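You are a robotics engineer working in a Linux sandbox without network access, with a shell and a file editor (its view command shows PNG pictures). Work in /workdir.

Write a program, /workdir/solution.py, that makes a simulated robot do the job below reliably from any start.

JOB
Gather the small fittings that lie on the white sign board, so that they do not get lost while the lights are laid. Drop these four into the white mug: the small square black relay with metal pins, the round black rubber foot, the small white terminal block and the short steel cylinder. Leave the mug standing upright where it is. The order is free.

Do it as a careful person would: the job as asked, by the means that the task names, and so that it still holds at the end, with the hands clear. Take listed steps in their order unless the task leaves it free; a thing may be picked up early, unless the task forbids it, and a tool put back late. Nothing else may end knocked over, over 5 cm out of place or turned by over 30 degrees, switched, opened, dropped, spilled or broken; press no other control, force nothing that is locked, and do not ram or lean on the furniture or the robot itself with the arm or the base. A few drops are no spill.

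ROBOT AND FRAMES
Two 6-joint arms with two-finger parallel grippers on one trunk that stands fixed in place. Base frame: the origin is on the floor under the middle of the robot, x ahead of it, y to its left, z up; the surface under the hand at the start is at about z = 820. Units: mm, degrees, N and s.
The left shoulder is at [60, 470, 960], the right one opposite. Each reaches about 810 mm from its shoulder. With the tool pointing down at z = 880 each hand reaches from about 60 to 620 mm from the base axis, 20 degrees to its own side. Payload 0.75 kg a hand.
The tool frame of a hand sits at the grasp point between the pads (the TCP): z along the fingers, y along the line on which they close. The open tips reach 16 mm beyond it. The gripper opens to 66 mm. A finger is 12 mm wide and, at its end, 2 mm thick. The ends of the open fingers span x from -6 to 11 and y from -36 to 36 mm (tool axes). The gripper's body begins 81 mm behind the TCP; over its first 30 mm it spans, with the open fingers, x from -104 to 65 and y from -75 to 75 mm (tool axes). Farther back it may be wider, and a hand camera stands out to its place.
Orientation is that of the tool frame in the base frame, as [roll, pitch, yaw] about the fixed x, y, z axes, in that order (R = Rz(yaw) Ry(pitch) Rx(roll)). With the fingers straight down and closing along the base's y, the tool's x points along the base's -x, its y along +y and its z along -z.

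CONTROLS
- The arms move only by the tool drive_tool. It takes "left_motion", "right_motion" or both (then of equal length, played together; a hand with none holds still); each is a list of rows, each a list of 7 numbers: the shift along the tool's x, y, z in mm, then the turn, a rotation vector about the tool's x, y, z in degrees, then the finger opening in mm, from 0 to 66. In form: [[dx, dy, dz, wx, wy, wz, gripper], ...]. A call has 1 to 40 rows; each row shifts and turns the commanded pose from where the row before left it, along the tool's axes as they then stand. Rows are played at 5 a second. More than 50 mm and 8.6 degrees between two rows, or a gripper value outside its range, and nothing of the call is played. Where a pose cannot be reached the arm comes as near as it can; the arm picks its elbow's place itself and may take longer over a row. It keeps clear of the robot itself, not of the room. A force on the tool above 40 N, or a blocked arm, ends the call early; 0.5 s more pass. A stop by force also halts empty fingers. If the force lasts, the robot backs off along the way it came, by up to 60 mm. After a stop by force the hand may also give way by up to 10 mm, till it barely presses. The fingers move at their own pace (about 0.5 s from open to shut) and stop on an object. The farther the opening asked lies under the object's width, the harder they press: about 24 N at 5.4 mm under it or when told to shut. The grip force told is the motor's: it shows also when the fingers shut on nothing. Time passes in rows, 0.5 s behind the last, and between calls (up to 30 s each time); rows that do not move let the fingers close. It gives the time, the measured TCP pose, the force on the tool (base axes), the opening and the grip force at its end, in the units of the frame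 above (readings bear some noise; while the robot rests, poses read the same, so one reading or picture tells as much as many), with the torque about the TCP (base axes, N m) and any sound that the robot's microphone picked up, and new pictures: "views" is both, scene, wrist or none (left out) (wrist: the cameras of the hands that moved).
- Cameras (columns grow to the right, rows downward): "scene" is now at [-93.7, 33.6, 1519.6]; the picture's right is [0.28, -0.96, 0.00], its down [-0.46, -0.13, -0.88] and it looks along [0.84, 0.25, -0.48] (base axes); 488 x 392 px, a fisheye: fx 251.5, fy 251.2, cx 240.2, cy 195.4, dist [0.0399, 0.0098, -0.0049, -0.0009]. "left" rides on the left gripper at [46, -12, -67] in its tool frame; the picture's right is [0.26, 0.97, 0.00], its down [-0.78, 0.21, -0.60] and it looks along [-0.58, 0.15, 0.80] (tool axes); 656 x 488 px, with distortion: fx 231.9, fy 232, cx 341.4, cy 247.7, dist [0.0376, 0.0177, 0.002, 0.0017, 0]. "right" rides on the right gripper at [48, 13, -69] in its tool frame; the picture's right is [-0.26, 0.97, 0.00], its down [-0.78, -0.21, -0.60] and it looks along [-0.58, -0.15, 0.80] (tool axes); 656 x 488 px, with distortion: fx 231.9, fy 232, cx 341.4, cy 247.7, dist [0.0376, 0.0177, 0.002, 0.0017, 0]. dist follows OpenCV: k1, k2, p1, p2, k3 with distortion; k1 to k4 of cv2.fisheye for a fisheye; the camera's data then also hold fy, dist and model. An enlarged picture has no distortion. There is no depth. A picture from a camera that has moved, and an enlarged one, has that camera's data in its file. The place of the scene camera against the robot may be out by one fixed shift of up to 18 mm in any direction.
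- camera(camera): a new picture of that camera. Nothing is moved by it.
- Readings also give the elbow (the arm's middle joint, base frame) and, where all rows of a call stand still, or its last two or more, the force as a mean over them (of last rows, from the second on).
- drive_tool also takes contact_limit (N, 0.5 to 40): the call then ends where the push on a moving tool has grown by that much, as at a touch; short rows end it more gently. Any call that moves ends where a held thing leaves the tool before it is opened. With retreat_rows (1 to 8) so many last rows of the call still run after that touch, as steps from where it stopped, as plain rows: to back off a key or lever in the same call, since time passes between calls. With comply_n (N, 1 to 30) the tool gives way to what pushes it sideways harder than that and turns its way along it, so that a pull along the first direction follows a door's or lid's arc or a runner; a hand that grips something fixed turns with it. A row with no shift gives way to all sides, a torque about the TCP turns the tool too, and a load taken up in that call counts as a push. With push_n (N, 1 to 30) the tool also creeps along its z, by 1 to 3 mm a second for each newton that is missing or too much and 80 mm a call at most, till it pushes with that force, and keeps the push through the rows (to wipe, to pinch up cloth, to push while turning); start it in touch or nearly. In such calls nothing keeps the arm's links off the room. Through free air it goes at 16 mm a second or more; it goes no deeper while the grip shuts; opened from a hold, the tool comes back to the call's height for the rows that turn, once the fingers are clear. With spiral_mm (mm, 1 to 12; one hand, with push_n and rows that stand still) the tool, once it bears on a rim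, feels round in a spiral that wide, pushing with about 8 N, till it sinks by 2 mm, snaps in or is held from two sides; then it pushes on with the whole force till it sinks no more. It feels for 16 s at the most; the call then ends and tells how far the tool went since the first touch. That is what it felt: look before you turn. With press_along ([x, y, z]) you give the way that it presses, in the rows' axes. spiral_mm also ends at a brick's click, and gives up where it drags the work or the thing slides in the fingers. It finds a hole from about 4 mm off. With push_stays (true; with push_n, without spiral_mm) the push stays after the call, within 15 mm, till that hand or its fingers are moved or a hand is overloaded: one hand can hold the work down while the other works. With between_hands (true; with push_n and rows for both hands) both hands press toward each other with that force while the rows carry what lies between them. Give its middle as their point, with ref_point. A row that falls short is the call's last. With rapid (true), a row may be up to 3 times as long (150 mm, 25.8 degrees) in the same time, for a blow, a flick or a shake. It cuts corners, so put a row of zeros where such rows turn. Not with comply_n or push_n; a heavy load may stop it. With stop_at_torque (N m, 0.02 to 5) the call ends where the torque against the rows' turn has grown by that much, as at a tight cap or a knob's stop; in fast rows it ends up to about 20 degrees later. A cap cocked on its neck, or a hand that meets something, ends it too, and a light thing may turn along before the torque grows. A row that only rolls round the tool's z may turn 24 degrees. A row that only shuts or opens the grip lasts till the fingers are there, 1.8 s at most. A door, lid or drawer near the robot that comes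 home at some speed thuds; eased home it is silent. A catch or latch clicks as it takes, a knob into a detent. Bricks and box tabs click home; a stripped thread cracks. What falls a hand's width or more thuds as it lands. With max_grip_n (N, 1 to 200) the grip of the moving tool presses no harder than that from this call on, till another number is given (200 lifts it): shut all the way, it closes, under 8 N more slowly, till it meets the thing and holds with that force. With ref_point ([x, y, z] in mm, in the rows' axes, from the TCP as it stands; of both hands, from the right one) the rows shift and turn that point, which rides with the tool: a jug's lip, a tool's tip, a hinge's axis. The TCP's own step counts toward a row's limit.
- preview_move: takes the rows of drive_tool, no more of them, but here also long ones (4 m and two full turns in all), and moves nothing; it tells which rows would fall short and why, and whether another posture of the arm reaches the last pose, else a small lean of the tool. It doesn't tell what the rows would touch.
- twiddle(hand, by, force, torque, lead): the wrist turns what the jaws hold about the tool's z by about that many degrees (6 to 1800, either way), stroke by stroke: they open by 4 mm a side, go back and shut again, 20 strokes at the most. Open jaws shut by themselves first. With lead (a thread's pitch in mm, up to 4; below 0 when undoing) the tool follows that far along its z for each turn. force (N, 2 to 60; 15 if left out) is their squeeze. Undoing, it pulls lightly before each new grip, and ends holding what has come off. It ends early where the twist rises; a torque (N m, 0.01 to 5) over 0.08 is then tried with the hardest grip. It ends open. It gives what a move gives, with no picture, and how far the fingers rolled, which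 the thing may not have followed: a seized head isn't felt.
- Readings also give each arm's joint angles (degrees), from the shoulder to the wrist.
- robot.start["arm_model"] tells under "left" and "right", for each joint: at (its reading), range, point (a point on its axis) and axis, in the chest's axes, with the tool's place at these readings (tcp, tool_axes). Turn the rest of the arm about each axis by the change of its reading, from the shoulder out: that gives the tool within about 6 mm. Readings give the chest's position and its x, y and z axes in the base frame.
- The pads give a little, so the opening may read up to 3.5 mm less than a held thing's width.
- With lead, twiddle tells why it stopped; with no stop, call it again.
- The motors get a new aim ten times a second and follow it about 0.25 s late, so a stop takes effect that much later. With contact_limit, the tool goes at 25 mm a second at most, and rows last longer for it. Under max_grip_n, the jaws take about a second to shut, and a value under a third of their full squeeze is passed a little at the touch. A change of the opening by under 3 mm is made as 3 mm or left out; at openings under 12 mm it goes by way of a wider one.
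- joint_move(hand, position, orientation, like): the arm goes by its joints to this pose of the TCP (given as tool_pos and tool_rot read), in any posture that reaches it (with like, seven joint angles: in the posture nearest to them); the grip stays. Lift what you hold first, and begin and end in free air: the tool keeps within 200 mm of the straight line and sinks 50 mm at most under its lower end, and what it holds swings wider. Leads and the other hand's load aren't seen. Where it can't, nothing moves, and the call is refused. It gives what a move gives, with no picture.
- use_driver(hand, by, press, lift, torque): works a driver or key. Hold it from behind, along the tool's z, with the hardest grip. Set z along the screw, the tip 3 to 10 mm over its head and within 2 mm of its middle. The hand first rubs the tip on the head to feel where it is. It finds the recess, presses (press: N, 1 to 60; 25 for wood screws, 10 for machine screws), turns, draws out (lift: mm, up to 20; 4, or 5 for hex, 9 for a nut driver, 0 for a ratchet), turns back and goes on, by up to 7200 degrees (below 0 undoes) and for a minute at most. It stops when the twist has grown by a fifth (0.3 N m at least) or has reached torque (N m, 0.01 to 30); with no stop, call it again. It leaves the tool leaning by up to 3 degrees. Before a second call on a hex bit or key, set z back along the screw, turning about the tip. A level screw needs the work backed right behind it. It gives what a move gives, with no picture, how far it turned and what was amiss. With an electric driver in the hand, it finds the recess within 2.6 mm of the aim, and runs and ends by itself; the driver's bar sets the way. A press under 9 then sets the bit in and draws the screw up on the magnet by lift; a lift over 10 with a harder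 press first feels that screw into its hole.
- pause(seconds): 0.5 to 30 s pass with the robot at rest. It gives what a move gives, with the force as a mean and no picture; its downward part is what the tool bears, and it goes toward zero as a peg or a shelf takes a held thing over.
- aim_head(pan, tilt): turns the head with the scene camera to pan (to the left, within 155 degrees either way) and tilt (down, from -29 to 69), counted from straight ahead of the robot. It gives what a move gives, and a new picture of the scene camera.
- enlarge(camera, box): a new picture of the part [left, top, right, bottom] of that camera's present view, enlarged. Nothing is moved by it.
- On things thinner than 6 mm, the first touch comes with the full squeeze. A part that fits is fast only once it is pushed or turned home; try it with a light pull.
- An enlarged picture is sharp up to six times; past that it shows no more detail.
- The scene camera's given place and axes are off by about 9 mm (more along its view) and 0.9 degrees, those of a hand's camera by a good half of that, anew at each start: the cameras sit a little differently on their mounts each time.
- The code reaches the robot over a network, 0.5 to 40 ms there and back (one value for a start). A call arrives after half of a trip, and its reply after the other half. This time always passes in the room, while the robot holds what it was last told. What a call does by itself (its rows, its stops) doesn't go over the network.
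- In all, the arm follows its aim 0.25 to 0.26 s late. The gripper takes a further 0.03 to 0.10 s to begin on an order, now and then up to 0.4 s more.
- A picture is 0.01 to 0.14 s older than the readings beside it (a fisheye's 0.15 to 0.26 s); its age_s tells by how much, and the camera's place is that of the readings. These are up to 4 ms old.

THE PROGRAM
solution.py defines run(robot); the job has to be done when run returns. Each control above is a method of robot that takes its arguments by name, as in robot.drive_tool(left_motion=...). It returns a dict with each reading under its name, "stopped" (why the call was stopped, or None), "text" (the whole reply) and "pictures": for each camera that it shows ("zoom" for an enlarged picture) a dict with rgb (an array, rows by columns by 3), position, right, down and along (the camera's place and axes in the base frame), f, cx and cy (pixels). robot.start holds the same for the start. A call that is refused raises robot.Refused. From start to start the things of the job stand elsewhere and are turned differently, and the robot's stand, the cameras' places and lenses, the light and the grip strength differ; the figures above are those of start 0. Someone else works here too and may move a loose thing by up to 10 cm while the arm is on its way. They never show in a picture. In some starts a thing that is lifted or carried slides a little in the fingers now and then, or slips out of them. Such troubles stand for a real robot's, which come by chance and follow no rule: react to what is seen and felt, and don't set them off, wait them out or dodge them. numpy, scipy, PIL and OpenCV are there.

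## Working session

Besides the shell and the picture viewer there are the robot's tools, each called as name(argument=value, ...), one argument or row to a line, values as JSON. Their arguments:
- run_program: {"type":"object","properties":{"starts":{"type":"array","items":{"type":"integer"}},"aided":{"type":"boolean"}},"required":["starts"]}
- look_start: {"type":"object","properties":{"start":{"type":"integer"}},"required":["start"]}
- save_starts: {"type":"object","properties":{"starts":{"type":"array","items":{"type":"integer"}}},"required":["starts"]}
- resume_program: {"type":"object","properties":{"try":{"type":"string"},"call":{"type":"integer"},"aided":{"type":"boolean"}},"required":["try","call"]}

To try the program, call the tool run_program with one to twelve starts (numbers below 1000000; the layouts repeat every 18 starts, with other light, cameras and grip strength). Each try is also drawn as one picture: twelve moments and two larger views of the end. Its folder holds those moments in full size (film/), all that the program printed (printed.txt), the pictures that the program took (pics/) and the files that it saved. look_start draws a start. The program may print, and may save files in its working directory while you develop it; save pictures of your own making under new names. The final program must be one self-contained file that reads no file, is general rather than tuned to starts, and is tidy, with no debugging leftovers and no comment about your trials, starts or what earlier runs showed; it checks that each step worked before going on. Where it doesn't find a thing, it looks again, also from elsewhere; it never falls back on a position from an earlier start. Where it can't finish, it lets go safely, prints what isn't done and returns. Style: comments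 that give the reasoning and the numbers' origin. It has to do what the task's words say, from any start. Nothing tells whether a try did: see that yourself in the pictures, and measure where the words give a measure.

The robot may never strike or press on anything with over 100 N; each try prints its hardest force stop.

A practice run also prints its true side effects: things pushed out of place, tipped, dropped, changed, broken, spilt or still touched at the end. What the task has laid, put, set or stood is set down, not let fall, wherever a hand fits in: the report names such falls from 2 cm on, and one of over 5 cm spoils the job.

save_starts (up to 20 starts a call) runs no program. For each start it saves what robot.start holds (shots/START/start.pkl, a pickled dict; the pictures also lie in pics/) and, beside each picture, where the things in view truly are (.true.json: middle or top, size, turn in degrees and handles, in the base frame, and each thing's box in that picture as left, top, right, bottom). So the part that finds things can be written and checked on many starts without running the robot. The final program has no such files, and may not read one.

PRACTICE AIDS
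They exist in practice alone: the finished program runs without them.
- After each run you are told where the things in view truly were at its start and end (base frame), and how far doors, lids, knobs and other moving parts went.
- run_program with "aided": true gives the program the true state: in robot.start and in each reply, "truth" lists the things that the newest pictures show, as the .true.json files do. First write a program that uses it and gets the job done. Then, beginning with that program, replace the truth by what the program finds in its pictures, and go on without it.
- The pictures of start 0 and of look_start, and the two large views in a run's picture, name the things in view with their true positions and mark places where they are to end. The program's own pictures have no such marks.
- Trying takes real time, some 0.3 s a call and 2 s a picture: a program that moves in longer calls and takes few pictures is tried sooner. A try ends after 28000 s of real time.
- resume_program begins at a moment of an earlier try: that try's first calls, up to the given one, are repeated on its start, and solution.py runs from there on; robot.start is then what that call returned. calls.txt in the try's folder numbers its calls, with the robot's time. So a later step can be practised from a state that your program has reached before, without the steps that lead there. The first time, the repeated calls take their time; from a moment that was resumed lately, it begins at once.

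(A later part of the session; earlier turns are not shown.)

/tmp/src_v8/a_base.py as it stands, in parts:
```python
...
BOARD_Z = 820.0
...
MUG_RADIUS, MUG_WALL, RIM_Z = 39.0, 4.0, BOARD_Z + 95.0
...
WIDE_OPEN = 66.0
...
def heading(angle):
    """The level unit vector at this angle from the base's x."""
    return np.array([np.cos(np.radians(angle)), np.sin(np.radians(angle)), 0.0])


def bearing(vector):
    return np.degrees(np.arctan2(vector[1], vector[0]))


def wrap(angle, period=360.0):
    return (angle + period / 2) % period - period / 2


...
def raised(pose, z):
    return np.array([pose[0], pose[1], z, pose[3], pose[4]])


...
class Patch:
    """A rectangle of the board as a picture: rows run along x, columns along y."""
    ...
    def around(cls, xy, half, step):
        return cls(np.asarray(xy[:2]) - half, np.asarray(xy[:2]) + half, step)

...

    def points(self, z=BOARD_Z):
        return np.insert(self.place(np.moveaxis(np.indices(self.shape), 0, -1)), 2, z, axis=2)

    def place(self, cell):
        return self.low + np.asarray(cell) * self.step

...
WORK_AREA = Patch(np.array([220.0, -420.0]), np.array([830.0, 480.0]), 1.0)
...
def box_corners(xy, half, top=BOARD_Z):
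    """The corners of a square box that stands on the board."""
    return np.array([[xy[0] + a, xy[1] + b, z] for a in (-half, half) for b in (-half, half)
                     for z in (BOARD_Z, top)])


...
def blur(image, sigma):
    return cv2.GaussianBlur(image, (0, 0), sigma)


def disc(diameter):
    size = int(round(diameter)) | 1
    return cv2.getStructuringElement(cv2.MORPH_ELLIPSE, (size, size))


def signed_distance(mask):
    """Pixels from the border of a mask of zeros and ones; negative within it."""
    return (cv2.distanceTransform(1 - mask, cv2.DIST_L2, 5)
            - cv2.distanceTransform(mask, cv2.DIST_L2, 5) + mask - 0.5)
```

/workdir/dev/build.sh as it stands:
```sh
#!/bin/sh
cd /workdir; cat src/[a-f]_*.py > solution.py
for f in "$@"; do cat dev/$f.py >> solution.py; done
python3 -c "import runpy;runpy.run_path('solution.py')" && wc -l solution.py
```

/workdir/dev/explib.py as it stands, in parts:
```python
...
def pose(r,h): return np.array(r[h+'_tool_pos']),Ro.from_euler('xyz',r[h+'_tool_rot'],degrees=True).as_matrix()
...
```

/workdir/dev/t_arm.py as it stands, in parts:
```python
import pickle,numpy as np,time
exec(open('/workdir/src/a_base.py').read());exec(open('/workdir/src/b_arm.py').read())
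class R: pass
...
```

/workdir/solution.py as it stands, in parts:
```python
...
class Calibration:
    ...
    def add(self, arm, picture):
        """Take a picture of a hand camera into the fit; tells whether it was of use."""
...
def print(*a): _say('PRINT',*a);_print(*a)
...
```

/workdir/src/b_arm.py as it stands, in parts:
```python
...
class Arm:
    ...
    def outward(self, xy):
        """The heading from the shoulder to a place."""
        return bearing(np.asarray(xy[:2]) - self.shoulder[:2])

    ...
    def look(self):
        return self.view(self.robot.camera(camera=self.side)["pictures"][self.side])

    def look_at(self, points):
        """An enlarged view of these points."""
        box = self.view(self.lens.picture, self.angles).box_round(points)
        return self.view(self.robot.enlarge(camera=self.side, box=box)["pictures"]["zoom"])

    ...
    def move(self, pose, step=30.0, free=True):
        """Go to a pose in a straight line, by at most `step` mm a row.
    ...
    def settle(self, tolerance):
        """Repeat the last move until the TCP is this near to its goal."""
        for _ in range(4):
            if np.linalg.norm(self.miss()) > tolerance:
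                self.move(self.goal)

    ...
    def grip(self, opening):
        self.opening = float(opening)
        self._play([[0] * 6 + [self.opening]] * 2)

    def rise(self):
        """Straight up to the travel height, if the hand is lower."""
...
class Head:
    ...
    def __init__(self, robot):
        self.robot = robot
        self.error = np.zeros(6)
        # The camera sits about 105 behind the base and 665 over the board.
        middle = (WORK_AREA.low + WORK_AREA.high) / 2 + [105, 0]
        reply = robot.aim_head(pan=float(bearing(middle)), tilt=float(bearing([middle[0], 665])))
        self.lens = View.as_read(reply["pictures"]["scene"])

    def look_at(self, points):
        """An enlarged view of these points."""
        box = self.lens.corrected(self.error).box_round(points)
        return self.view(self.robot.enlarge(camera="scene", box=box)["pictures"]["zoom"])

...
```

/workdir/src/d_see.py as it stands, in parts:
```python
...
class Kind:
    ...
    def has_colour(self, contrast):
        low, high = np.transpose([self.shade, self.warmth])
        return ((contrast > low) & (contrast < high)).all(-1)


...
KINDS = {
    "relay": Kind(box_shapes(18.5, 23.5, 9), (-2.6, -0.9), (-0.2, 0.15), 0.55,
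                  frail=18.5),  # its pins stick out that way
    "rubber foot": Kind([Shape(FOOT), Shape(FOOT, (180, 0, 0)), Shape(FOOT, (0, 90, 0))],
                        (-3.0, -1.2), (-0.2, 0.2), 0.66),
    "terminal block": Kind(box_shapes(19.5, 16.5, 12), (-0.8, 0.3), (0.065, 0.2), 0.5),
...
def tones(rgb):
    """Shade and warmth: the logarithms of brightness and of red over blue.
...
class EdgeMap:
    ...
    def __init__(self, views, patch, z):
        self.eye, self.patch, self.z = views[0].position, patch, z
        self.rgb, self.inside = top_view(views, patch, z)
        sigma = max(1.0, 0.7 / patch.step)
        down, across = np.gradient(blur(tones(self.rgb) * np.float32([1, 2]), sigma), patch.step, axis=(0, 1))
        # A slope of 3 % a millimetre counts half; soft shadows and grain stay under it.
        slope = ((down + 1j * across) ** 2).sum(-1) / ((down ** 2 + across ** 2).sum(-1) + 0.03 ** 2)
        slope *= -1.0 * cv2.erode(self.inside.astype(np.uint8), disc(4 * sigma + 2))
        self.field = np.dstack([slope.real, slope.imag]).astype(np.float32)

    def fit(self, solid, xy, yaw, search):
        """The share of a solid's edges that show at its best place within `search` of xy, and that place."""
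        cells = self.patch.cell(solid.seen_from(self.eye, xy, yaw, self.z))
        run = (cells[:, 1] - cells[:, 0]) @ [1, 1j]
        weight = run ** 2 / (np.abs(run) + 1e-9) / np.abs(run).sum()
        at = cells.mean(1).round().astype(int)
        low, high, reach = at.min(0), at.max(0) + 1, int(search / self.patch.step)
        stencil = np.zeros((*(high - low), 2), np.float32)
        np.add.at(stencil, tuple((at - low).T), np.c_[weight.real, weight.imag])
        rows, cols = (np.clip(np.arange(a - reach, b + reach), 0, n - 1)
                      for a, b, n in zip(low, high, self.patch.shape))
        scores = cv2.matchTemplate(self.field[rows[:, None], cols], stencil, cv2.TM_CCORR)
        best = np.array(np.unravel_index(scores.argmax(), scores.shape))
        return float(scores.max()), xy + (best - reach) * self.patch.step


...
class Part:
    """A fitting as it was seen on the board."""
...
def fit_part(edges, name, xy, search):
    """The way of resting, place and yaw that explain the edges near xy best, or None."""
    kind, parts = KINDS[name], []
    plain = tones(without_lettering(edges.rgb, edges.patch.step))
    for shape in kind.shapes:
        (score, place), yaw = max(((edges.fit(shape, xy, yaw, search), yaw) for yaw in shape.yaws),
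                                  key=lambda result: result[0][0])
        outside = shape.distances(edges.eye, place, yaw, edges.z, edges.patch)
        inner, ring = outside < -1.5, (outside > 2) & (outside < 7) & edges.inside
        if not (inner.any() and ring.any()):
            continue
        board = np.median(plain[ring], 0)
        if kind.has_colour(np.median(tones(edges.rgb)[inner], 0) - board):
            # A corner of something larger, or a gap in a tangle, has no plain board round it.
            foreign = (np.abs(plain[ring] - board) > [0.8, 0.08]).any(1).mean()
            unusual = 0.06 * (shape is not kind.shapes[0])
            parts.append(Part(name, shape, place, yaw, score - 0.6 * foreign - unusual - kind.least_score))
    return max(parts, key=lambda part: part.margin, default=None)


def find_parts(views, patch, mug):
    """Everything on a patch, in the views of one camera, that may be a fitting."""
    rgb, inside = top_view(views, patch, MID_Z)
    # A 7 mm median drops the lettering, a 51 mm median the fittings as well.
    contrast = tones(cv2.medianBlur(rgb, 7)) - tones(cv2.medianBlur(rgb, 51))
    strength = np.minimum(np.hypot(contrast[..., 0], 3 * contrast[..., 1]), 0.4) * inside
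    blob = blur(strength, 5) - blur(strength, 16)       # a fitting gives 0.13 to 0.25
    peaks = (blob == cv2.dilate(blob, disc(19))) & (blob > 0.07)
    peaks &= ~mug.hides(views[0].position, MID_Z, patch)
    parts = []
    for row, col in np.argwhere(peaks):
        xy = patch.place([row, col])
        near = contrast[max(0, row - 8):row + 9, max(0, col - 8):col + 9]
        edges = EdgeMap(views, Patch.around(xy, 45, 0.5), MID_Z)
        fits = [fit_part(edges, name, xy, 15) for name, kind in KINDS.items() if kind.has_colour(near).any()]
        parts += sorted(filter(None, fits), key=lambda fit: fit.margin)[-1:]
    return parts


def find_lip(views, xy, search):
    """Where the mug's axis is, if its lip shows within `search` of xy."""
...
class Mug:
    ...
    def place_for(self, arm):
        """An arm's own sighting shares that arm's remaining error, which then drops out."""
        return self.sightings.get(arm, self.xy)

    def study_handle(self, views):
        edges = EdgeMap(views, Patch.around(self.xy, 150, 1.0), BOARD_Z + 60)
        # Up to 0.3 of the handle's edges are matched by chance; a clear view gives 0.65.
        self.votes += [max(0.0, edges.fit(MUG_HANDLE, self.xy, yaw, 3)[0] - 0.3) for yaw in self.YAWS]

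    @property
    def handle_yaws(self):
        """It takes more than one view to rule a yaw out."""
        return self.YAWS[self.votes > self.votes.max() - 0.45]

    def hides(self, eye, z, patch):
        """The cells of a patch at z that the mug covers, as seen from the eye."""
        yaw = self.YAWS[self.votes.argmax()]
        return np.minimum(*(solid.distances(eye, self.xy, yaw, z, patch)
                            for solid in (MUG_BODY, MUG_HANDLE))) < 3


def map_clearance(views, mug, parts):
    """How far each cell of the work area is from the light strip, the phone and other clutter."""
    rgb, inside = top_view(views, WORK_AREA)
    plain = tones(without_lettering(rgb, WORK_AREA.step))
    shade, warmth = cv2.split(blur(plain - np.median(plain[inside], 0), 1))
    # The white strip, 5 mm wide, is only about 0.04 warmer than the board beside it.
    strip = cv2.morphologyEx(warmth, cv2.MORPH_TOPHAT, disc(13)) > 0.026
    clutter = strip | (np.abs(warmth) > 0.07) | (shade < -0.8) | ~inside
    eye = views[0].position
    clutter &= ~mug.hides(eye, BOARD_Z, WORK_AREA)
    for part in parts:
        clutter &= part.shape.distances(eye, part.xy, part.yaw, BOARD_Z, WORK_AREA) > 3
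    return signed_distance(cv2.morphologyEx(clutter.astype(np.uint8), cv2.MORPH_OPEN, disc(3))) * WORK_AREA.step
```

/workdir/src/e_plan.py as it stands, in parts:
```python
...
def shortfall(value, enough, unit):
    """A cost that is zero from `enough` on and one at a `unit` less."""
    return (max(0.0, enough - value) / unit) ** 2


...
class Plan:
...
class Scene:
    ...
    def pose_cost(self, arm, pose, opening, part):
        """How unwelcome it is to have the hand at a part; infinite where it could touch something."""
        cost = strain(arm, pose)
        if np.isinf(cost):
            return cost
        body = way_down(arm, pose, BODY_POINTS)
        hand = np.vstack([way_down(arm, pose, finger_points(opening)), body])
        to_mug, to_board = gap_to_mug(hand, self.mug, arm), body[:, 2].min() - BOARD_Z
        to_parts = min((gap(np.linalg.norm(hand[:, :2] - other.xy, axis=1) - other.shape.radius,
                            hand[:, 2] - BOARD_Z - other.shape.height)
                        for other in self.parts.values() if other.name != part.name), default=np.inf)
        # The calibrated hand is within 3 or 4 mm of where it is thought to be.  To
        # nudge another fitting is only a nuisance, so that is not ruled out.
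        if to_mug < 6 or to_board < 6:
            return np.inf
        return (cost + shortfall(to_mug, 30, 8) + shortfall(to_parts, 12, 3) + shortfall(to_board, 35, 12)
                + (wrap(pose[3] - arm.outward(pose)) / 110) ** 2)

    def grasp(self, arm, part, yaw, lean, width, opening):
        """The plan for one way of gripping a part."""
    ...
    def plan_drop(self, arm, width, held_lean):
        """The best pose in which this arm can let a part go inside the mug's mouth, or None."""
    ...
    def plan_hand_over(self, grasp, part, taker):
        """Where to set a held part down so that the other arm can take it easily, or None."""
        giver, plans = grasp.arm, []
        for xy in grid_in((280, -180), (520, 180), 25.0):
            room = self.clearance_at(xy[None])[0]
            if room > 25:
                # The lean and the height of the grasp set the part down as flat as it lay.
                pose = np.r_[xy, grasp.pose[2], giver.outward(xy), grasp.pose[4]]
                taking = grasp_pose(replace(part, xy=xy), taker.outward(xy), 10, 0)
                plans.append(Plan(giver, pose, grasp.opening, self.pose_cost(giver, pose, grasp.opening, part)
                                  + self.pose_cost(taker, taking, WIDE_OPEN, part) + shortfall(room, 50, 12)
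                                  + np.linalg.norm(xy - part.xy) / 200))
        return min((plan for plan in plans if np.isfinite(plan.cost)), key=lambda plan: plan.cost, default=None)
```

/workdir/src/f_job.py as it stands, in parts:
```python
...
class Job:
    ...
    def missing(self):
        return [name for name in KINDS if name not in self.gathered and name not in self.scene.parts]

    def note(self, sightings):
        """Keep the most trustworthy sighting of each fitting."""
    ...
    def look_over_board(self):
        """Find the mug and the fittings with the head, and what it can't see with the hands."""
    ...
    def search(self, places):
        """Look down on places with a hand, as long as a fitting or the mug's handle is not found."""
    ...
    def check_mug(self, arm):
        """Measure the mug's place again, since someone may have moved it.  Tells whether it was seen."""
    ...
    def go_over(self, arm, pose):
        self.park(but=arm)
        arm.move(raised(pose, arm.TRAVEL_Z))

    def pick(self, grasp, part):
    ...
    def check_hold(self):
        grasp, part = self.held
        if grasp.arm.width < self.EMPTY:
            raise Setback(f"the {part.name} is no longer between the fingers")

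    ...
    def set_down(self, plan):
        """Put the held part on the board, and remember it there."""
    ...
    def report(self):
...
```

run_program(
  starts=[140,141,123,157],
)

```text
start 140: the program ran to its end; ended at 324 s after 207 calls; force stops 0; side effects: none; picture: runs/011_start140/film.png
truly, at the start (base frame, mm): small black relay middle [398.0, 231.0, 825.0], turned 26.0 degrees; mug middle [492.0, 66.0, 867.0], turned 71.0 degrees; terminal block middle [461.0, -37.0, 826.0], turned -134.0 degrees; rubber bumper middle [570.0, 223.0, 824.0], turned 36.0 degrees; steel sign standoff middle [455.0, -87.0, 829.0], turned -107.0 degrees; curled blue liner scrap middle [405.0, -319.0, 834.0], its own corners [[438.0, -392.0, 837.0], [435.0, -289.0, 829.0], [439.0, -287.0, 827.0], [438.0, -387.0, 837.0]], 66% lying open; self-adhesive light strip middle [533.0, -290.0, 829.0], its own corners [[502.0, -295.0, 821.0], [881.0, -155.0, 823.0], [881.0, -155.0, 829.0], [500.0, -300.0, 821.0]], 98% lying open; blue backing liner middle [535.0, -290.0, 829.0], its own corners [[462.0, -279.0, 826.0], [880.0, -154.0, 823.0], [880.0, -154.0, 829.0], [461.0, -283.0, 822.0]], 99% lying open
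truly, at the end (base frame, mm): small black relay middle [505.0, 35.0, 839.0], turned 54.0 degrees; mug middle [492.0, 66.0, 867.0], turned 71.0 degrees; terminal block middle [487.0, 45.0, 842.0], turned -140.0 degrees; rubber bumper middle [492.0, 41.0, 831.0], turned 18.0 degrees; steel sign standoff middle [478.0, 65.0, 836.0], turned -153.0 degrees; curled blue liner scrap middle [405.0, -319.0, 834.0], its own corners [[438.0, -392.0, 837.0], [435.0, -289.0, 829.0], [439.0, -287.0, 827.0], [438.0, -387.0, 837.0]], 66% lying open; self-adhesive light strip middle [533.0, -290.0, 829.0], its own corners [[502.0, -295.0, 821.0], [881.0, -155.0, 823.0], [881.0, -155.0, 829.0], [500.0, -300.0, 821.0]], 98% lying open; blue backing liner middle [535.0, -290.0, 829.0], its own corners [[462.0, -279.0, 826.0], [880.0, -154.0, 823.0], [880.0, -154.0, 829.0], [461.0, -283.0, 822.0]], 99% lying open
truly, parts that move: black smartphone side button slides from 0 (shut) to 1 (open) mm: -0 at the start, -0 to -0 on the way, -0 at the end
Setback: the steel cylinder is not where it was seen
The relay is in the mug.
The rubber foot is in the mug.
The terminal block is in the mug.
The steel cylinder is in the mug.

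start 141: the program ran to its end; ended at 186 s after 149 calls; force stops 0; side effects: none; picture: runs/011_start141/film.png
truly, at the start (base frame, mm): small black relay middle [360.0, 197.0, 824.0], turned 155.0 degrees; mug middle [588.0, 50.0, 867.0], turned 0.0 degrees; terminal block middle [488.0, -6.0, 826.0], turned 10.0 degrees; steel sign standoff middle [460.0, 66.0, 829.0], turned 139.0 degrees; curled blue liner scrap middle [405.0, -369.0, 834.0], its own corners [[438.0, -442.0, 837.0], [435.0, -339.0, 829.0], [439.0, -337.0, 827.0], [438.0, -437.0, 837.0]], 66% lying open
truly, at the end (base frame, mm): small black relay middle [588.0, 49.0, 831.0], turned 58.0 degrees; mug middle [588.0, 50.0, 867.0], turned 0.0 degrees; terminal block middle [575.0, 47.0, 842.0], turned -39.0 degrees; curled blue liner scrap middle [405.0, -369.0, 834.0], its own corners [[438.0, -442.0, 837.0], [435.0, -339.0, 829.0], [439.0, -337.0, 827.0], [438.0, -437.0, 837.0]], 66% lying open; self-adhesive light strip middle [533.0, -340.0, 829.0], its own corners [[502.0, -345.0, 821.0], [881.0, -205.0, 823.0], [881.0, -205.0, 829.0], [500.0, -350.0, 821.0]], 98% lying open; blue backing liner middle [535.0, -340.0, 829.0], its own corners [[462.0, -329.0, 826.0], [880.0, -204.0, 823.0], [880.0, -204.0, 829.0], [461.0, -333.0, 822.0]], 99% lying open
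truly, parts that move: black smartphone side button slides from 0 (shut) to 1 (open) mm: -0 at the start, -0 to -0 on the way, -0 at the end
The relay is in the mug.
The rubber foot is in the mug.
The terminal block is in the mug.
The steel cylinder is in the mug.

start 123: the program ran to its end; ended at 177 s after 139 calls; force stops 0; side effects: none; picture: runs/011_start123/film.png
truly, at the start (base frame, mm): small black relay middle [360.0, 197.0, 824.0], turned 155.0 degrees; mug middle [588.0, 50.0, 867.0], turned 0.0 degrees; terminal block middle [488.0, -6.0, 826.0], turned 10.0 degrees; rubber bumper middle [525.0, 124.0, 824.0], turned -75.0 degrees; steel sign standoff middle [460.0, 66.0, 829.0], turned 139.0 degrees; curled blue liner scrap middle [405.0, -369.0, 834.0], its own corners [[438.0, -442.0, 837.0], [435.0, -339.0, 829.0], [439.0, -337.0, 827.0], [438.0, -437.0, 837.0]], 66% lying open
truly, at the end (base frame, mm): mug middle [588.0, 50.0, 867.0], turned 0.0 degrees; terminal block middle [594.0, 47.0, 845.0], turned -155.0 degrees; rubber bumper middle [576.0, 45.0, 840.0], turned -63.0 degrees; curled blue liner scrap middle [405.0, -369.0, 834.0], its own corners [[438.0, -442.0, 837.0], [435.0, -339.0, 829.0], [439.0, -337.0, 827.0], [438.0, -437.0, 837.0]], 66% lying open; self-adhesive light strip middle [533.0, -340.0, 829.0], its own corners [[502.0, -345.0, 821.0], [881.0, -205.0, 823.0], [881.0, -205.0, 829.0], [500.0, -350.0, 821.0]], 98% lying open; blue backing liner middle [535.0, -340.0, 829.0], its own corners [[462.0, -329.0, 826.0], [880.0, -204.0, 823.0], [880.0, -204.0, 829.0], [461.0, -333.0, 822.0]], 99% lying open
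truly, parts that move: black smartphone side button slides from 0 (shut) to 1 (open) mm: -0 at the start, -0 to -0 on the way, -0 at the end
The relay is in the mug.
The rubber foot is in the mug.
The terminal block is in the mug.
The steel cylinder is in the mug.

start 157: the program ran to its end; ended at 214 s after 147 calls; force stops 0; side effects: none; picture: runs/011_start157/film.png
truly, at the start (base frame, mm): small black relay middle [546.0, 209.0, 824.0], turned 28.0 degrees; mug middle [491.0, -45.0, 867.0], turned -89.0 degrees; terminal block middle [640.0, -168.0, 826.0], turned -170.0 degrees; rubber bumper middle [668.0, 213.0, 824.0], turned 166.0 degrees; steel sign standoff middle [585.0, -102.0, 829.0], turned -171.0 degrees
truly, at the end (base frame, mm): small black relay middle [506.0, -27.0, 831.0], turned -59.0 degrees; mug middle [491.0, -45.0, 867.0], turned -89.0 degrees; rubber bumper middle [504.0, -24.0, 840.0], turned 136.0 degrees; curled blue liner scrap middle [455.0, -419.0, 834.0], its own corners [[488.0, -492.0, 837.0], [485.0, -389.0, 829.0], [489.0, -387.0, 827.0], [488.0, -487.0, 837.0]], 66% lying open; self-adhesive light strip middle [583.0, -390.0, 829.0], its own corners [[552.0, -395.0, 821.0], [931.0, -255.0, 823.0], [931.0, -255.0, 829.0], [550.0, -400.0, 821.0]], 98% lying open; blue backing liner middle [585.0, -390.0, 829.0], its own corners [[512.0, -379.0, 826.0], [930.0, -254.0, 823.0], [930.0, -254.0, 829.0], [511.0, -383.0, 822.0]], 99% lying open
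truly, parts that move: black smartphone side button slides from 0 (shut) to 1 (open) mm: -0 at the start, -0 to -0 on the way, -0 at the end
The relay is in the mug.
The rubber foot is in the mug.
The terminal block is in the mug.
The steel cylinder is in the mug.
```

```bash
cd /workdir; dev/build.sh; python3 -m pyflakes solution.py 2>&1 | head; awk 'length>105{print FILENAME": "FNR": "length}' solution.py; grep -n -i 'start\b\|trial\|earlier run\|debug\|TODO' solution.py; python3 - <<'E'
import re,ast,collections
s=open('/workdir/solution.py').read();t=ast.parse(s)
names=[n.name for n in ast.walk(t) if isinstance(n,(ast.FunctionDef,ast.ClassDef))]+[x.id for n in t.body if isinstance(n,ast.Assign) for tg in n.targets for x in ast.walk(tg) if isinstance(x,ast.Name)]
print([n for n in names if len(re.findall(r'\b'+n+r'\b',s))<2])
E
sed -n '/^class Job/,$p' solution.py
```

```text
1382 solution.py
python3.13: No module named pyflakes
solution.py: 779: 110
solution.py: 786: 109
solution.py: 827: 107
solution.py: 845: 109
solution.py: 905: 112
solution.py: 1023: 106
solution.py: 1087: 110
solution.py: 1088: 108
solution.py: 1090: 112
solution.py: 1139: 107
solution.py: 1147: 110
solution.py: 1184: 114
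205:        start, model = robot.start, robot.start["arm_model"][side]
206:        chest, frame = np.array(start["chest position"]), np.array(start["chest axes"])
220:        position, axes = self._read(start)
221:        self.lens = View.as_read(start["pictures"][side])
[]
class Job:
    """Looks, picks and drops in turn.  After any setback it looks afresh and goes on."""

    ROUNDS = 40         # four fittings take 8 to 16 rounds when all goes well
    HOVER = 45.0        # over the grasp: the tips clear every fitting, and the camera is close
    EMPTY = 5.0         # fingers that close further than this hold nothing

    def __init__(self, robot):
        self.robot = robot
        self.arms = [Arm(robot, side) for side in ("left", "right")]
        self.head = None
        self.scene = Scene()
        self.stale = True       # whether the board has to be looked over again
        self.hand_views = []    # views that have not yet been searched for the mug's handle
        self.faint = {}         # by name, sightings too weak to act on while there are others
        self.doubts = []        # sightings that a close look did not bear out
        self.held = None        # the grasp and the part, while a hand holds one
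        self.gathered = set()

    # ---- looking

    def calibrate(self):
        self.park()
        head = Head(self.robot)
        calibration, pictures = Calibration(head, self.arms, head.survey()), []
        for arm in self.arms:
            pictures += [(arm, picture) for picture in calibration.run(arm)]
            arm.park()
        self.head, self.hand_views = head, [arm.view(picture) for arm, picture in pictures]

    def park(self, but=None):
        for arm in self.arms:
            if arm is not but:
                arm.park()

    def missing(self):
        return [name for name in KINDS if name not in self.gathered and name not in self.scene.parts]

    def note(self, sightings):
        """Keep the most trustworthy sighting of each fitting."""
        for part in sightings:
            part.margin -= 0.1 * sum(doubt.name == part.name and np.linalg.norm(doubt.xy - part.xy) < 15
                                     for doubt in self.doubts)
            known = self.scene.parts if part.margin > 0 else self.faint
            if part.margin > (known[part.name].margin if part.name in known else -KINDS[part.name].leeway):
                known[part.name] = part

    def look_over_board(self):
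        """Find the mug and the fittings with the head, and what it can't see with the hands."""
        scene = self.scene
        self.park()
        views = self.head.survey()
        xy = find_lip(views, (WORK_AREA.low + WORK_AREA.high) / 2, (WORK_AREA.high - WORK_AREA.low).max() / 2)
        if xy is None:
            raise Setback("the mug is not in sight")
        if scene.mug is None or np.linalg.norm(xy - scene.mug.xy) > 10:
            scene.mug = Mug(xy)
        if not scene.mug.votes.any():
            scene.mug.study_handle(views)
        while self.hand_views:
            scene.mug.study_handle([self.hand_views.pop()])
        scene.parts, self.faint = {}, {}
        self.note(find_parts(views, WORK_AREA, scene.mug))
        scene.clearance = map_clearance(views, scene.mug, scene.parts.values())
        if not self.held:
            # The mug hides about 150 mm of the board behind it from the head.
            away = heading(bearing(xy - views[0].position[:2]))[:2]
            self.search([(arm, xy + away * behind) for behind in (70, 140, 0) for arm in self.arms])
            if not scene.parts:
                self.search([(arm, np.array([x, y * np.sign(arm.shoulder[1])]))
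                             for arm in self.arms for x in (350, 550) for y in (70, 260)])
            if not scene.parts:
                scene.parts = {name: self.faint[name] for name in self.missing() if name in self.faint}
            self.stale = False

    def search(self, places):
        """Look down on places with a hand, as long as a fitting or the mug's handle is not found."""
        mug = self.scene.mug
        for arm, xy in places:
            if not self.missing() and len(mug.handle_yaws) <= 6:
                return
            self.park(but=arm)
            arm.opening = WIDE_OPEN
            # From 30 short of a place, the camera sees it between the open fingers and before them.
            yaw = arm.outward(xy)
            arm.move(np.r_[xy - 30 * heading(yaw)[:2], arm.TRAVEL_Z + 20, yaw, 5])
            view = arm.look_at(box_corners(xy, 130))
            mug.study_handle([view])
            wanted = self.missing()
            self.note(part for part in find_parts([view], Patch.around(xy, 130, 1.0), mug) if part.name in wanted)

    def check_mug(self, arm):
        """Measure the mug's place again, since someone may have moved it.  Tells whether it was seen."""
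        mug, position = self.scene.mug, arm.true_pose()[0]
        # From close by, the hand's own camera is the more exact; else the head is, unless
        # the arm is in its way.  A hand below the rim can't see the lip at all.
        close = np.linalg.norm(position[:2] - mug.xy) < 100
        for by_hand in (close, not close) if position[2] > RIM_Z else (False,):
            view = arm.look() if by_hand else self.head.look_at(box_corners(mug.xy, 140, RIM_Z))
            xy = find_lip([view], mug.xy, 115)
            if xy is None:
                continue
            if np.linalg.norm(xy - mug.xy) > 15:    # the cameras agree to about 7
                self.scene.mug = Mug(xy)
                raise Setback("the mug is not where it stood")
            if close and by_hand:
                mug.sightings[arm] = xy
            return True
        return False

    def look_closely(self, arm, part):
        """The part as the hand over it sees it."""
        view = arm.look_at(box_corners(part.xy, 40, BOARD_Z + part.shape.height))
        edges = EdgeMap([view], Patch.around(part.xy, 55, 0.5), MID_Z)
        seen = fit_part(edges, part.name, part.xy, 16)
        # The outline depends on the place when seen from so near, so it is fitted once more there.
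        seen = seen and fit_part(edges, part.name, seen.xy, 4)
        # A clear first sighting makes up for a faint second; an empty place gives -0.2 or less.
        if seen is None or seen.margin + min(part.margin, 0.12) < 0:
            self.doubts.append(part)
            raise Setback(f"the {part.name} is not where it was seen")
        return seen

    # ---- handling

    def choose(self):
        """The easiest grasp of any fitting, with that fitting; None if there is none."""
        scene, options = self.scene, []
        drops = {arm: scene.plan_drop(arm, 20, 15) for arm in self.arms}
        easiest = min((drop.cost for drop in drops.values() if drop), default=np.inf)
        for arm, drop in drops.items():
            for part in scene.parts.values():
                grasp = scene.plan_grasp(arm, part)
                if grasp and np.isfinite(easiest):
                    # A hand-over weighs as much as an awkward grasp.
                    options.append((grasp.cost + (drop.cost if drop else easiest + 8), grasp, part))
        return min(options, key=lambda option: option[0])[1:] if options else None

    def go_over(self, arm, pose):
        self.park(but=arm)
        arm.move(raised(pose, arm.TRAVEL_Z))

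    def pick(self, grasp, part):
        arm, scene = grasp.arm, self.scene
        scene.failed.append(grasp)      # until it has worked
        arm.opening = grasp.opening
        self.go_over(arm, grasp.pose)
        self.check_mug(arm)
        arm.move(raised(grasp.pose, grasp.pose[2] + self.HOVER), step=15.0)
        arm.settle(4)
        self.check_mug(arm)
        part = scene.parts[part.name] = self.look_closely(arm, part)
        scene.failed.pop()
        better = scene.plan_grasp(arm, part, near=grasp.pose)
        scene.failed.append(better or grasp)
        if better is None:      # the next round plans afresh, with the part as now seen
            return arm.rise()
        arm.opening = better.opening
        arm.move(raised(better.pose, better.pose[2] + self.HOVER), step=15.0)
        arm.settle(2.5)
        arm.touch_down(better.pose, tolerance=5.5)
        arm.grip(0)
        # The opening reads up to 3.5 under a held width; a grip across a corner reads too much.
        if not max(self.EMPTY, part.shape.size.min() - 4.5) < arm.width < part.shape.size.max() + 2.5:
            raise Setback(f"the fingers closed to {arm.width:.0f} mm, not on the {part.name}")
        self.held = replace(better, pose=np.r_[arm.true_pose()[0], better.pose[3:]]), part
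        del scene.parts[part.name]
        self.gathered.discard(part.name)
        arm.rise()
        self.check_hold()
        scene.failed.pop()

    def check_hold(self):
        grasp, part = self.held
        if grasp.arm.width < self.EMPTY:
            raise Setback(f"the {part.name} is no longer between the fingers")

    def deliver(self):
        """Drop the held part into the mug, or set it down for the arm that can."""
        grasp, part = self.held
        arm, scene = grasp.arm, self.scene
        drop = scene.plan_drop(arm, arm.width, grasp.pose[4])
        if drop is None:
            taker, = (other for other in self.arms if other is not arm)
            return self.set_down(scene.plan_hand_over(grasp, part, taker) or grasp)
        self.go_over(arm, drop.pose)
        self.check_hold()
        if not self.check_mug(arm):
            return self.look_over_board()
        drop = scene.plan_drop(arm, arm.width, grasp.pose[4])
        if drop is None:
            return None
        arm.move(raised(drop.pose, RIM_Z + 32), step=12.0)      # the tips 16 over the rim
        arm.settle(2.5)
        arm.move(drop.pose, step=8.0)
        arm.settle(7)
        self.check_hold()
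        position, axes = arm.true_pose()
        tips = position + TIP_Z * axes[:, 2]
        # With the tips 17 from the axis, the largest fitting (15 to a corner) still clears the wall.
        if np.linalg.norm(tips[:2] - scene.mug.place_for(arm)) > 17 or tips[2] > RIM_Z + 8:
            raise Setback("the hand did not get into the mug's mouth")
        arm.grip(drop.opening)
        arm.grip(0)     # fingers that now meet show that the part has fallen
        if arm.width >= self.EMPTY:
            raise Setback(f"the {part.name} is still between the fingers")
        self.held = None
        self.gathered.add(part.name)
        arm.rise()

    def set_down(self, plan):
        """Put the held part on the board, and remember it there."""
        grasp, part = self.held
        arm = plan.arm
        self.go_over(arm, plan.pose)
        self.check_mug(arm)
        arm.move(raised(plan.pose, plan.pose[2] + 30), step=15.0)
        arm.settle(4)
        arm.touch_down(raised(plan.pose, plan.pose[2] - 1), tolerance=9)
        self.check_hold()
        turned = plan.pose[3] - grasp.pose[3]
        xy = arm.true_pose()[0][:2] + turn(UP * turned)[:2, :2] @ (part.xy - grasp.pose[:2])
        arm.grip(plan.opening)
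        self.held = None
        self.scene.parts[part.name] = replace(part, xy=xy, yaw=part.yaw + turned)
        arm.rise()

    def recover(self):
        """Bring the hands up after a setback, with what is safe to lift."""
        for arm in self.arms:
            # Tips that are under 16 mm up may have caught something that is stuck down.
            if arm.opening == 0 and arm.true_pose()[0][2] < BOARD_Z + 32:
                arm.grip(min(arm.width + 14, WIDE_OPEN))
            if self.held and self.held[0].arm is arm and (arm.opening > 0 or arm.width < self.EMPTY):
                self.held = None
            arm.rise()

    def step(self):
        """Do the next thing.  Tells whether there may be more to do."""
        self.recover()
        if self.head is None:
            self.calibrate()
        if self.held:
            self.deliver()
            return True
        choice = None if self.stale else self.choose()
        if choice is None:
            self.look_over_board()
            choice = self.choose()
        if choice:
            self.pick(*choice)
        return choice is not None

    def finish(self):
        """Leave nothing in the hands, and the hands clear."""
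        self.recover()
        if self.held:
            self.set_down(self.held[0])
        self.park()

    def attempt(self, action):
        """What the action returns, or True after a setback."""
        try:
            return action()
        except (Setback, self.robot.Refused) as setback:
            print(f"Setback: {setback}")
            self.stale = True
            return True

    def report(self):
        for name in KINDS:
            if name in self.scene.parts:
                print(f"Not done: the {name} was last seen on the board.")
            elif name in self.gathered:
                print(f"The {name} is in the mug.")
            else:
                print(f"Not known to be done: the {name} is not in sight, nor was it let go in the mug.")


def run(robot):
    job = Job(robot)
    for _ in range(job.ROUNDS):
        if not job.attempt(job.step):
            break
    for _ in range(3):
        if not job.attempt(job.finish):
            break
    job.report()
```

```bash
cd /workdir; python3 - <<'E'
def edit(p,*pairs):
    s=open(p).read()
    for a,b in pairs:
        assert s.count(a)==1,(p,a,s.count(a))
        s=s.replace(a,b)
    open(p,'w').write(s)
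edit('src/a_base.py',
('''    def points(self, z=BOARD_Z):
''','''    @property
    def middle(self):
        return (self.low + self.high) / 2

    def points(self, z=BOARD_Z):
'''))
edit('src/b_arm.py',("middle = (WORK_AREA.low + WORK_AREA.high) / 2 + [105, 0]","middle = WORK_AREA.middle + [105, 0]"))
edit('src/d_see.py',
('''        down, across = np.gradient(blur(tones(self.rgb) * np.float32([1, 2]), sigma), patch.step, axis=(0, 1))
''','''        smooth = blur(tones(self.rgb) * np.float32([1, 2]), sigma)     # warmth varies less than shade
        down, across = np.gradient(smooth, patch.step, axis=(0, 1))
'''),
('''"""The share of a solid's edges that show at its best place within `search` of xy, and that place."""''',
 '''"""The share of a solid's edges that show at its best place near xy, and that place."""'''),
('''            unusual = 0.06 * (shape is not kind.shapes[0])
            parts.append(Part(name, shape, place, yaw, score - 0.6 * foreign - unusual - kind.least_score))
''','''            score -= 0.6 * foreign + 0.06 * (shape is not kind.shapes[0])   # a tumbled one is rarer
            parts.append(Part(name, shape, place, yaw, score - kind.least_score))
'''),
('''        fits = [fit_part(edges, name, xy, 15) for name, kind in KINDS.items() if kind.has_colour(near).any()]
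''','''        fits = [fit_part(edges, name, xy, 15) for name in KINDS if KINDS[name].has_colour(near).any()]
'''),
('''    return signed_distance(cv2.morphologyEx(clutter.astype(np.uint8), cv2.MORPH_OPEN, disc(3))) * WORK_AREA.step
''','''    without_specks = cv2.morphologyEx(clutter.astype(np.uint8), cv2.MORPH_OPEN, disc(3))
    return signed_distance(without_specks) * WORK_AREA.step
'''))
edit('src/e_plan.py',
('''        return (cost + shortfall(to_mug, 30, 8) + shortfall(to_parts, 12, 3) + shortfall(to_board, 35, 12)
                + (wrap(pose[3] - arm.outward(pose)) / 110) ** 2)
''','''        return (cost + shortfall(to_mug, 30, 8) + shortfall(to_parts, 12, 3)
                + shortfall(to_board, 35, 12) + (wrap(pose[3] - arm.outward(pose)) / 110) ** 2)
'''),
('''                plans.append(Plan(giver, pose, grasp.opening, self.pose_cost(giver, pose, grasp.opening, part)
                                  + self.pose_cost(taker, taking, WIDE_OPEN, part) + shortfall(room, 50, 12)
                                  + np.linalg.norm(xy - part.xy) / 200))
        return min((plan for plan in plans if np.isfinite(plan.cost)), key=lambda plan: plan.cost, default=None)
''','''                cost = (self.pose_cost(giver, pose, grasp.opening, part)
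                        + self.pose_cost(taker, taking, WIDE_OPEN, part)
                        + shortfall(room, 50, 12) + np.linalg.norm(xy - part.xy) / 200)
                if np.isfinite(cost):
                    plans.append(Plan(giver, pose, grasp.opening, cost))
        return min(plans, key=lambda plan: plan.cost, default=None)
'''))
edit('src/f_job.py',
('''            part.margin -= 0.1 * sum(doubt.name == part.name and np.linalg.norm(doubt.xy - part.xy) < 15
                                     for doubt in self.doubts)
            known = self.scene.parts if part.margin > 0 else self.faint
            if part.margin > (known[part.name].margin if part.name in known else -KINDS[part.name].leeway):
                known[part.name] = part
''','''            part.margin -= 0.1 * sum(np.linalg.norm(doubt.xy - part.xy) < 15
                                     for doubt in self.doubts if doubt.name == part.name)
            known = self.scene.parts if part.margin > 0 else self.faint
            to_beat = known[part.name].margin if part.name in known else -KINDS[part.name].leeway
            if part.margin > to_beat:
                known[part.name] = part
'''),
("find_lip(views, (WORK_AREA.low + WORK_AREA.high) / 2, (WORK_AREA.high - WORK_AREA.low).max() / 2)","find_lip(views, WORK_AREA.middle, (WORK_AREA.high - WORK_AREA.middle).max())"),
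('''        if not self.held:
            # The mug hides about 150 mm of the board behind it from the head.
            away = heading(bearing(xy - views[0].position[:2]))[:2]
            self.search([(arm, xy + away * behind) for behind in (70, 140, 0) for arm in self.arms])
            if not scene.parts:
                self.search([(arm, np.array([x, y * np.sign(arm.shoulder[1])]))
                             for arm in self.arms for x in (350, 550) for y in (70, 260)])
            if not scene.parts:
                scene.parts = {name: self.faint[name] for name in self.missing() if name in self.faint}
            self.stale = False
''','''        if self.held:
            return
        # The mug hides about 150 mm of the board behind it from the head.
        away = heading(bearing(xy - views[0].position[:2]))[:2]
        self.search([(arm, xy + away * behind) for behind in (70, 140, 0) for arm in self.arms])
        if not scene.parts:
            self.search([(arm, np.array([x, y * np.sign(arm.shoulder[1])]))
                         for arm in self.arms for x in (350, 550) for y in (70, 260)])
        if not scene.parts:
            scene.parts = {name: self.faint[name] for name in self.missing() if name in self.faint}
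        self.stale = False
'''),
('''            if not self.missing() and len(mug.handle_yaws) <= 6:
                return
''','''            wanted = self.missing()
            if not wanted and len(mug.handle_yaws) <= 6:    # the handle is known to 30 degrees
                return
'''),
('''            wanted = self.missing()
            self.note(part for part in find_parts([view], Patch.around(xy, 130, 1.0), mug) if part.name in wanted)
''','''            sightings = find_parts([view], Patch.around(xy, 130, 1.0), mug)
            self.note(part for part in sightings if part.name in wanted)
'''),
('''        """Measure the mug's place again, since someone may have moved it.  Tells whether it was seen."""
''','''        """Look for the mug again, since someone may have moved it.  Tells whether it was seen."""
'''),
('''        # From close by, the hand's own camera is the more exact; else the head is, unless
        # the arm is in its way.  A hand below the rim can't see the lip at all.
        close = np.linalg.norm(position[:2] - mug.xy) < 100
        for by_hand in (close, not close) if position[2] > RIM_Z else (False,):
            view = arm.look() if by_hand else self.head.look_at(box_corners(mug.xy, 140, RIM_Z))
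            xy = find_lip([view], mug.xy, 115)
''','''        # From close by the hand's camera is the more exact; else the head, unless the arm is in its way.
        close = np.linalg.norm(position[:2] - mug.xy) < 100
        cameras = ["hand", "head"] if close else ["head", "hand"]
        if position[2] < RIM_Z:
            cameras.remove("hand")      # too low to see the lip
        for camera in cameras:
            view = arm.look() if camera == "hand" else self.head.look_at(box_corners(mug.xy, 140, RIM_Z))
            xy = find_lip([view], mug.xy, 115)      # things get moved by 100 at most
'''),
("            if close and by_hand:\n",'            if close and camera == "hand":\n'),
('''    def pick(self, grasp, part):
''','''    def pick(self, grasp, part):
        """Hover over a part, aim anew by what the hand sees, and lift it."""
'''),
('''            return arm.rise()
''','''            return
'''),
('''        arm, scene = grasp.arm, self.scene
        drop = scene.plan_drop(arm, arm.width, grasp.pose[4])
        if drop is None:
            taker, = (other for other in self.arms if other is not arm)
            return self.set_down(scene.plan_hand_over(grasp, part, taker) or grasp)
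        self.go_over(arm, drop.pose)
        self.check_hold()
        if not self.check_mug(arm):
            return self.look_over_board()
        drop = scene.plan_drop(arm, arm.width, grasp.pose[4])
        if drop is None:
            return None
        arm.move(raised(drop.pose, RIM_Z + 32), step=12.0)      # the tips 16 over the rim
        arm.settle(2.5)
        arm.move(drop.pose, step=8.0)
''','''        arm, scene = grasp.arm, self.scene
        plan = scene.plan_drop(arm, arm.width, grasp.pose[4])
        if plan:
            self.go_over(arm, plan.pose)
            self.check_hold()
            if not self.check_mug(arm):
                self.look_over_board()      # with the arm out of the head's way
            plan = scene.plan_drop(arm, arm.width, grasp.pose[4])
        if plan:
            self.drop(plan)
        else:
            taker, = (other for other in self.arms if other is not arm)
            self.set_down(scene.plan_hand_over(grasp, part, taker) or grasp)

    def drop(self, plan):
        """Lower the held part into the mug's mouth and let it go."""
        arm, part = plan.arm, self.held[1]
        self.go_over(arm, plan.pose)
        arm.move(raised(plan.pose, RIM_Z + 32), step=12.0)      # the tips 16 over the rim
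        arm.settle(2.5)
        arm.move(plan.pose, step=8.0)
'''),
("tips[:2] - scene.mug.place_for(arm)) > 17","tips[:2] - self.scene.mug.place_for(arm)) > 17"),
("arm.grip(drop.opening)","arm.grip(plan.opening)"),
("        self.gathered.add(part.name)\n        arm.rise()\n","        self.gathered.add(part.name)\n        arm.rise()\n"),
('''"""Bring the hands up after a setback, with what is safe to lift."""''','''"""Bring up a hand that a round left low, with what is safe to lift."""'''),
('''    def report(self):
''','''    def report(self):
'''),
('''    for _ in range(3):
''','''    for _ in range(3):      # a stop on the way to the parking places is no reason to give up
'''))
E
dev/build.sh; awk 'length>105{print FNR": "length}' solution.py; cp solution.py /tmp/final_candidate.py; md5sum solution.py; dev/build.sh trace slip
```

```text
1402 solution.py
7fdce1bde9083a6846f480e2754a691b  solution.py
1475 solution.py
```

run_program(
  starts=[146,150,152],
  aided=true,
)

```text
start 146: the program ran to its end; ended at 461 s after 290 calls; force stops 0; side effects: none; picture: runs/012_start146/film.png
truly, at the start (base frame, mm): small black relay middle [574.0, 195.0, 824.0], turned 17.0 degrees; mug middle [461.0, 118.0, 867.0], turned -126.0 degrees; terminal block middle [518.0, -1.0, 826.0], turned -157.0 degrees; rubber bumper middle [511.0, 273.0, 824.0], turned 28.0 degrees; steel sign standoff middle [570.0, -56.0, 829.0], turned -133.0 degrees; curled blue liner scrap middle [405.0, -319.0, 834.0], its own corners [[438.0, -392.0, 837.0], [435.0, -289.0, 829.0], [439.0, -287.0, 827.0], [438.0, -387.0, 837.0]], 66% lying open; self-adhesive light strip middle [534.0, -290.0, 829.0], its own corners [[502.0, -295.0, 821.0], [881.0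, -155.0, 823.0], [881.0, -155.0, 829.0], [501.0, -299.0, 821.0]], 98% lying open; blue backing liner middle [535.0, -290.0, 829.0], its own corners [[462.0, -279.0, 826.0], [880.0, -154.0, 823.0], [880.0, -154.0, 829.0], [461.0, -283.0, 822.0]], 99% lying open
truly, at the end (base frame, mm): small black relay middle [488.0, 130.0, 831.0], turned 139.0 degrees; mug middle [461.0, 118.0, 867.0], turned -125.0 degrees; terminal block middle [481.0, 151.0, 841.0], turned 43.0 degrees; rubber bumper middle [468.0, 138.0, 831.0], turned -17.0 degrees; steel sign standoff middle [468.0, 113.0, 836.0], turned -58.0 degrees; curled blue liner scrap middle [405.0, -319.0, 834.0], its own corners [[438.0, -392.0, 837.0], [435.0, -289.0, 829.0], [439.0, -287.0, 827.0], [438.0, -387.0, 837.0]], 66% lying open; self-adhesive light strip middle [534.0, -290.0, 829.0], its own corners [[502.0, -295.0, 821.0], [881.0, -155.0, 823.0], [881.0, -155.0, 829.0], [501.0, -299.0, 821.0]], 98% lying open; blue backing liner middle [535.0, -290.0, 829.0], its own corners [[462.0, -279.0, 826.0], [880.0, -154.0, 823.0], [880.0, -154.0, 829.0], [461.0, -283.0, 822.0]], 99% lying open
truly, parts that move: black smartphone side button slides from 0 (shut) to 1 (open) mm: -0 at the start, -0 to -0 on the way, -0 at the end
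Setback: the rubber foot is no longer between the fingers
Setback: the steel cylinder is no longer between the fingers
Setback: the terminal block is no longer between the fingers
Setback: the relay is no longer between the fingers
The relay is in the mug.
The rubber foot is in the mug.
The terminal block is in the mug.
The steel cylinder is in the mug.

start 150: the program ran to its end; ended at 410 s after 280 calls; force stops 0; side effects: none; picture: runs/012_start150/film.png
truly, at the start (base frame, mm): small black relay middle [505.0, 265.0, 824.0], turned 95.0 degrees; mug middle [473.0, 111.0, 867.0], turned -16.0 degrees; terminal block middle [427.0, -74.0, 826.0], turned -65.0 degrees; steel sign standoff middle [389.0, -66.0, 829.0], turned -175.0 degrees; curled blue liner scrap middle [405.0, -319.0, 834.0], its own corners [[438.0, -392.0, 837.0], [435.0, -289.0, 829.0], [439.0, -287.0, 827.0], [438.0, -387.0, 837.0]], 66% lying open; self-adhesive light strip middle [534.0, -290.0, 829.0], its own corners [[502.0, -295.0, 821.0], [881.0, -155.0, 823.0], [881.0, -155.0, 829.0], [501.0, -299.0, 821.0]], 98% lying open; blue backing liner middle [535.0, -290.0, 829.0], its own corners [[462.0, -279.0, 826.0], [880.0, -154.0, 823.0], [880.0, -154.0, 829.0], [461.0, -283.0, 822.0]], 99% lying open
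truly, at the end (base frame, mm): small black relay middle [435.0, 119.0, 831.0], turned 167.0 degrees; mug middle [473.0, 111.0, 867.0], turned -16.0 degrees; terminal block middle [465.0, 133.0, 833.0], turned 170.0 degrees; rubber bumper middle [456.0, 116.0, 831.0], turned -23.0 degrees; steel sign standoff middle [473.0, 104.0, 836.0], turned 146.0 degrees; curled blue liner scrap middle [405.0, -319.0, 834.0], its own corners [[438.0, -392.0, 837.0], [435.0, -289.0, 829.0], [439.0, -287.0, 827.0], [438.0, -387.0, 837.0]], 66% lying open; self-adhesive light strip middle [534.0, -290.0, 829.0], its own corners [[502.0, -295.0, 821.0], [881.0, -155.0, 823.0], [881.0, -155.0, 829.0], [501.0, -299.0, 821.0]], 98% lying open; blue backing liner middle [535.0, -290.0, 829.0], its own corners [[462.0, -279.0, 826.0], [880.0, -154.0, 823.0], [880.0, -154.0, 829.0], [461.0, -283.0, 822.0]], 99% lying open
truly, parts that move: black smartphone side button slides from 0 (shut) to 1 (open) mm: -0 at the start, -0 to -0 on the way, -0 at the end
Setback: the relay is no longer between the fingers
Setback: the steel cylinder is no longer between the fingers
Setback: the terminal block is no longer between the fingers
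Setback: the rubber foot is no longer between the fingers
The relay is in the mug.
The rubber foot is in the mug.
The terminal block is in the mug.
The steel cylinder is in the mug.

start 152: the program ran to its end; ended at 1050 s after 451 calls; force stops 0; side effects: none; picture: runs/012_start152/film.png
truly, at the start (base frame, mm): small black relay middle [460.0, 45.0, 824.0], turned 150.0 degrees; mug middle [552.0, 89.0, 867.0], turned 86.0 degrees; terminal block middle [678.0, -132.0, 826.0], turned -168.0 degrees; rubber bumper middle [632.0, 205.0, 824.0], turned 103.0 degrees; steel sign standoff middle [489.0, -120.0, 829.0], turned 81.0 degrees; curled blue liner scrap middle [405.0, -369.0, 834.0], its own corners [[438.0, -442.0, 837.0], [435.0, -339.0, 829.0], [439.0, -337.0, 827.0], [438.0, -437.0, 837.0]], 66% lying open; self-adhesive light strip middle [533.0, -340.0, 829.0], its own corners [[502.0, -345.0, 821.0], [881.0, -205.0, 823.0], [881.0, -205.0, 829.0], [500.0, -350.0, 821.0]], 98% lying open; blue backing liner middle [535.0, -340.0, 829.0], its own corners [[462.0, -329.0, 826.0], [880.0, -204.0, 823.0], [880.0, -204.0, 829.0], [461.0, -333.0, 822.0]], 99% lying open
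truly, at the end (base frame, mm): small black relay middle [543.0, 77.0, 831.0], turned 179.0 degrees; mug middle [553.0, 88.0, 867.0], turned 86.0 degrees; terminal block middle [572.0, 62.0, 835.0], turned 58.0 degrees; rubber bumper middle [655.0, 142.0, 838.0], turned -101.0 degrees; steel sign standoff middle [568.0, 84.0, 836.0], turned 40.0 degrees; curled blue liner scrap middle [405.0, -369.0, 834.0], its own corners [[438.0, -442.0, 837.0], [435.0, -339.0, 829.0], [439.0, -337.0, 827.0], [438.0, -437.0, 837.0]], 66% lying open; self-adhesive light strip middle [533.0, -340.0, 829.0], its own corners [[502.0, -345.0, 821.0], [881.0, -205.0, 823.0], [881.0, -205.0, 829.0], [500.0, -350.0, 821.0]], 98% lying open; blue backing liner middle [535.0, -340.0, 829.0], its own corners [[462.0, -329.0, 826.0], [880.0, -204.0, 823.0], [880.0, -204.0, 829.0], [461.0, -333.0, 822.0]], 99% lying open
truly, parts that move: black smartphone side button slides from 0 (shut) to 1 (open) mm: -0 at the start, -0 to -0 on the way, -0 at the end
Setback: the relay is no longer between the fingers
Setback: the rubber foot is no longer between the fingers
Setback: the steel cylinder is no longer between the fingers
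Setback: the steel cylinder is not where it was seen
Setback: the terminal block is no longer between the fingers
The relay is in the mug.
Not known to be done: the rubber foot is not in sight, nor was it let go in the mug.
The terminal block is in the mug.
The steel cylinder is in the mug.
```

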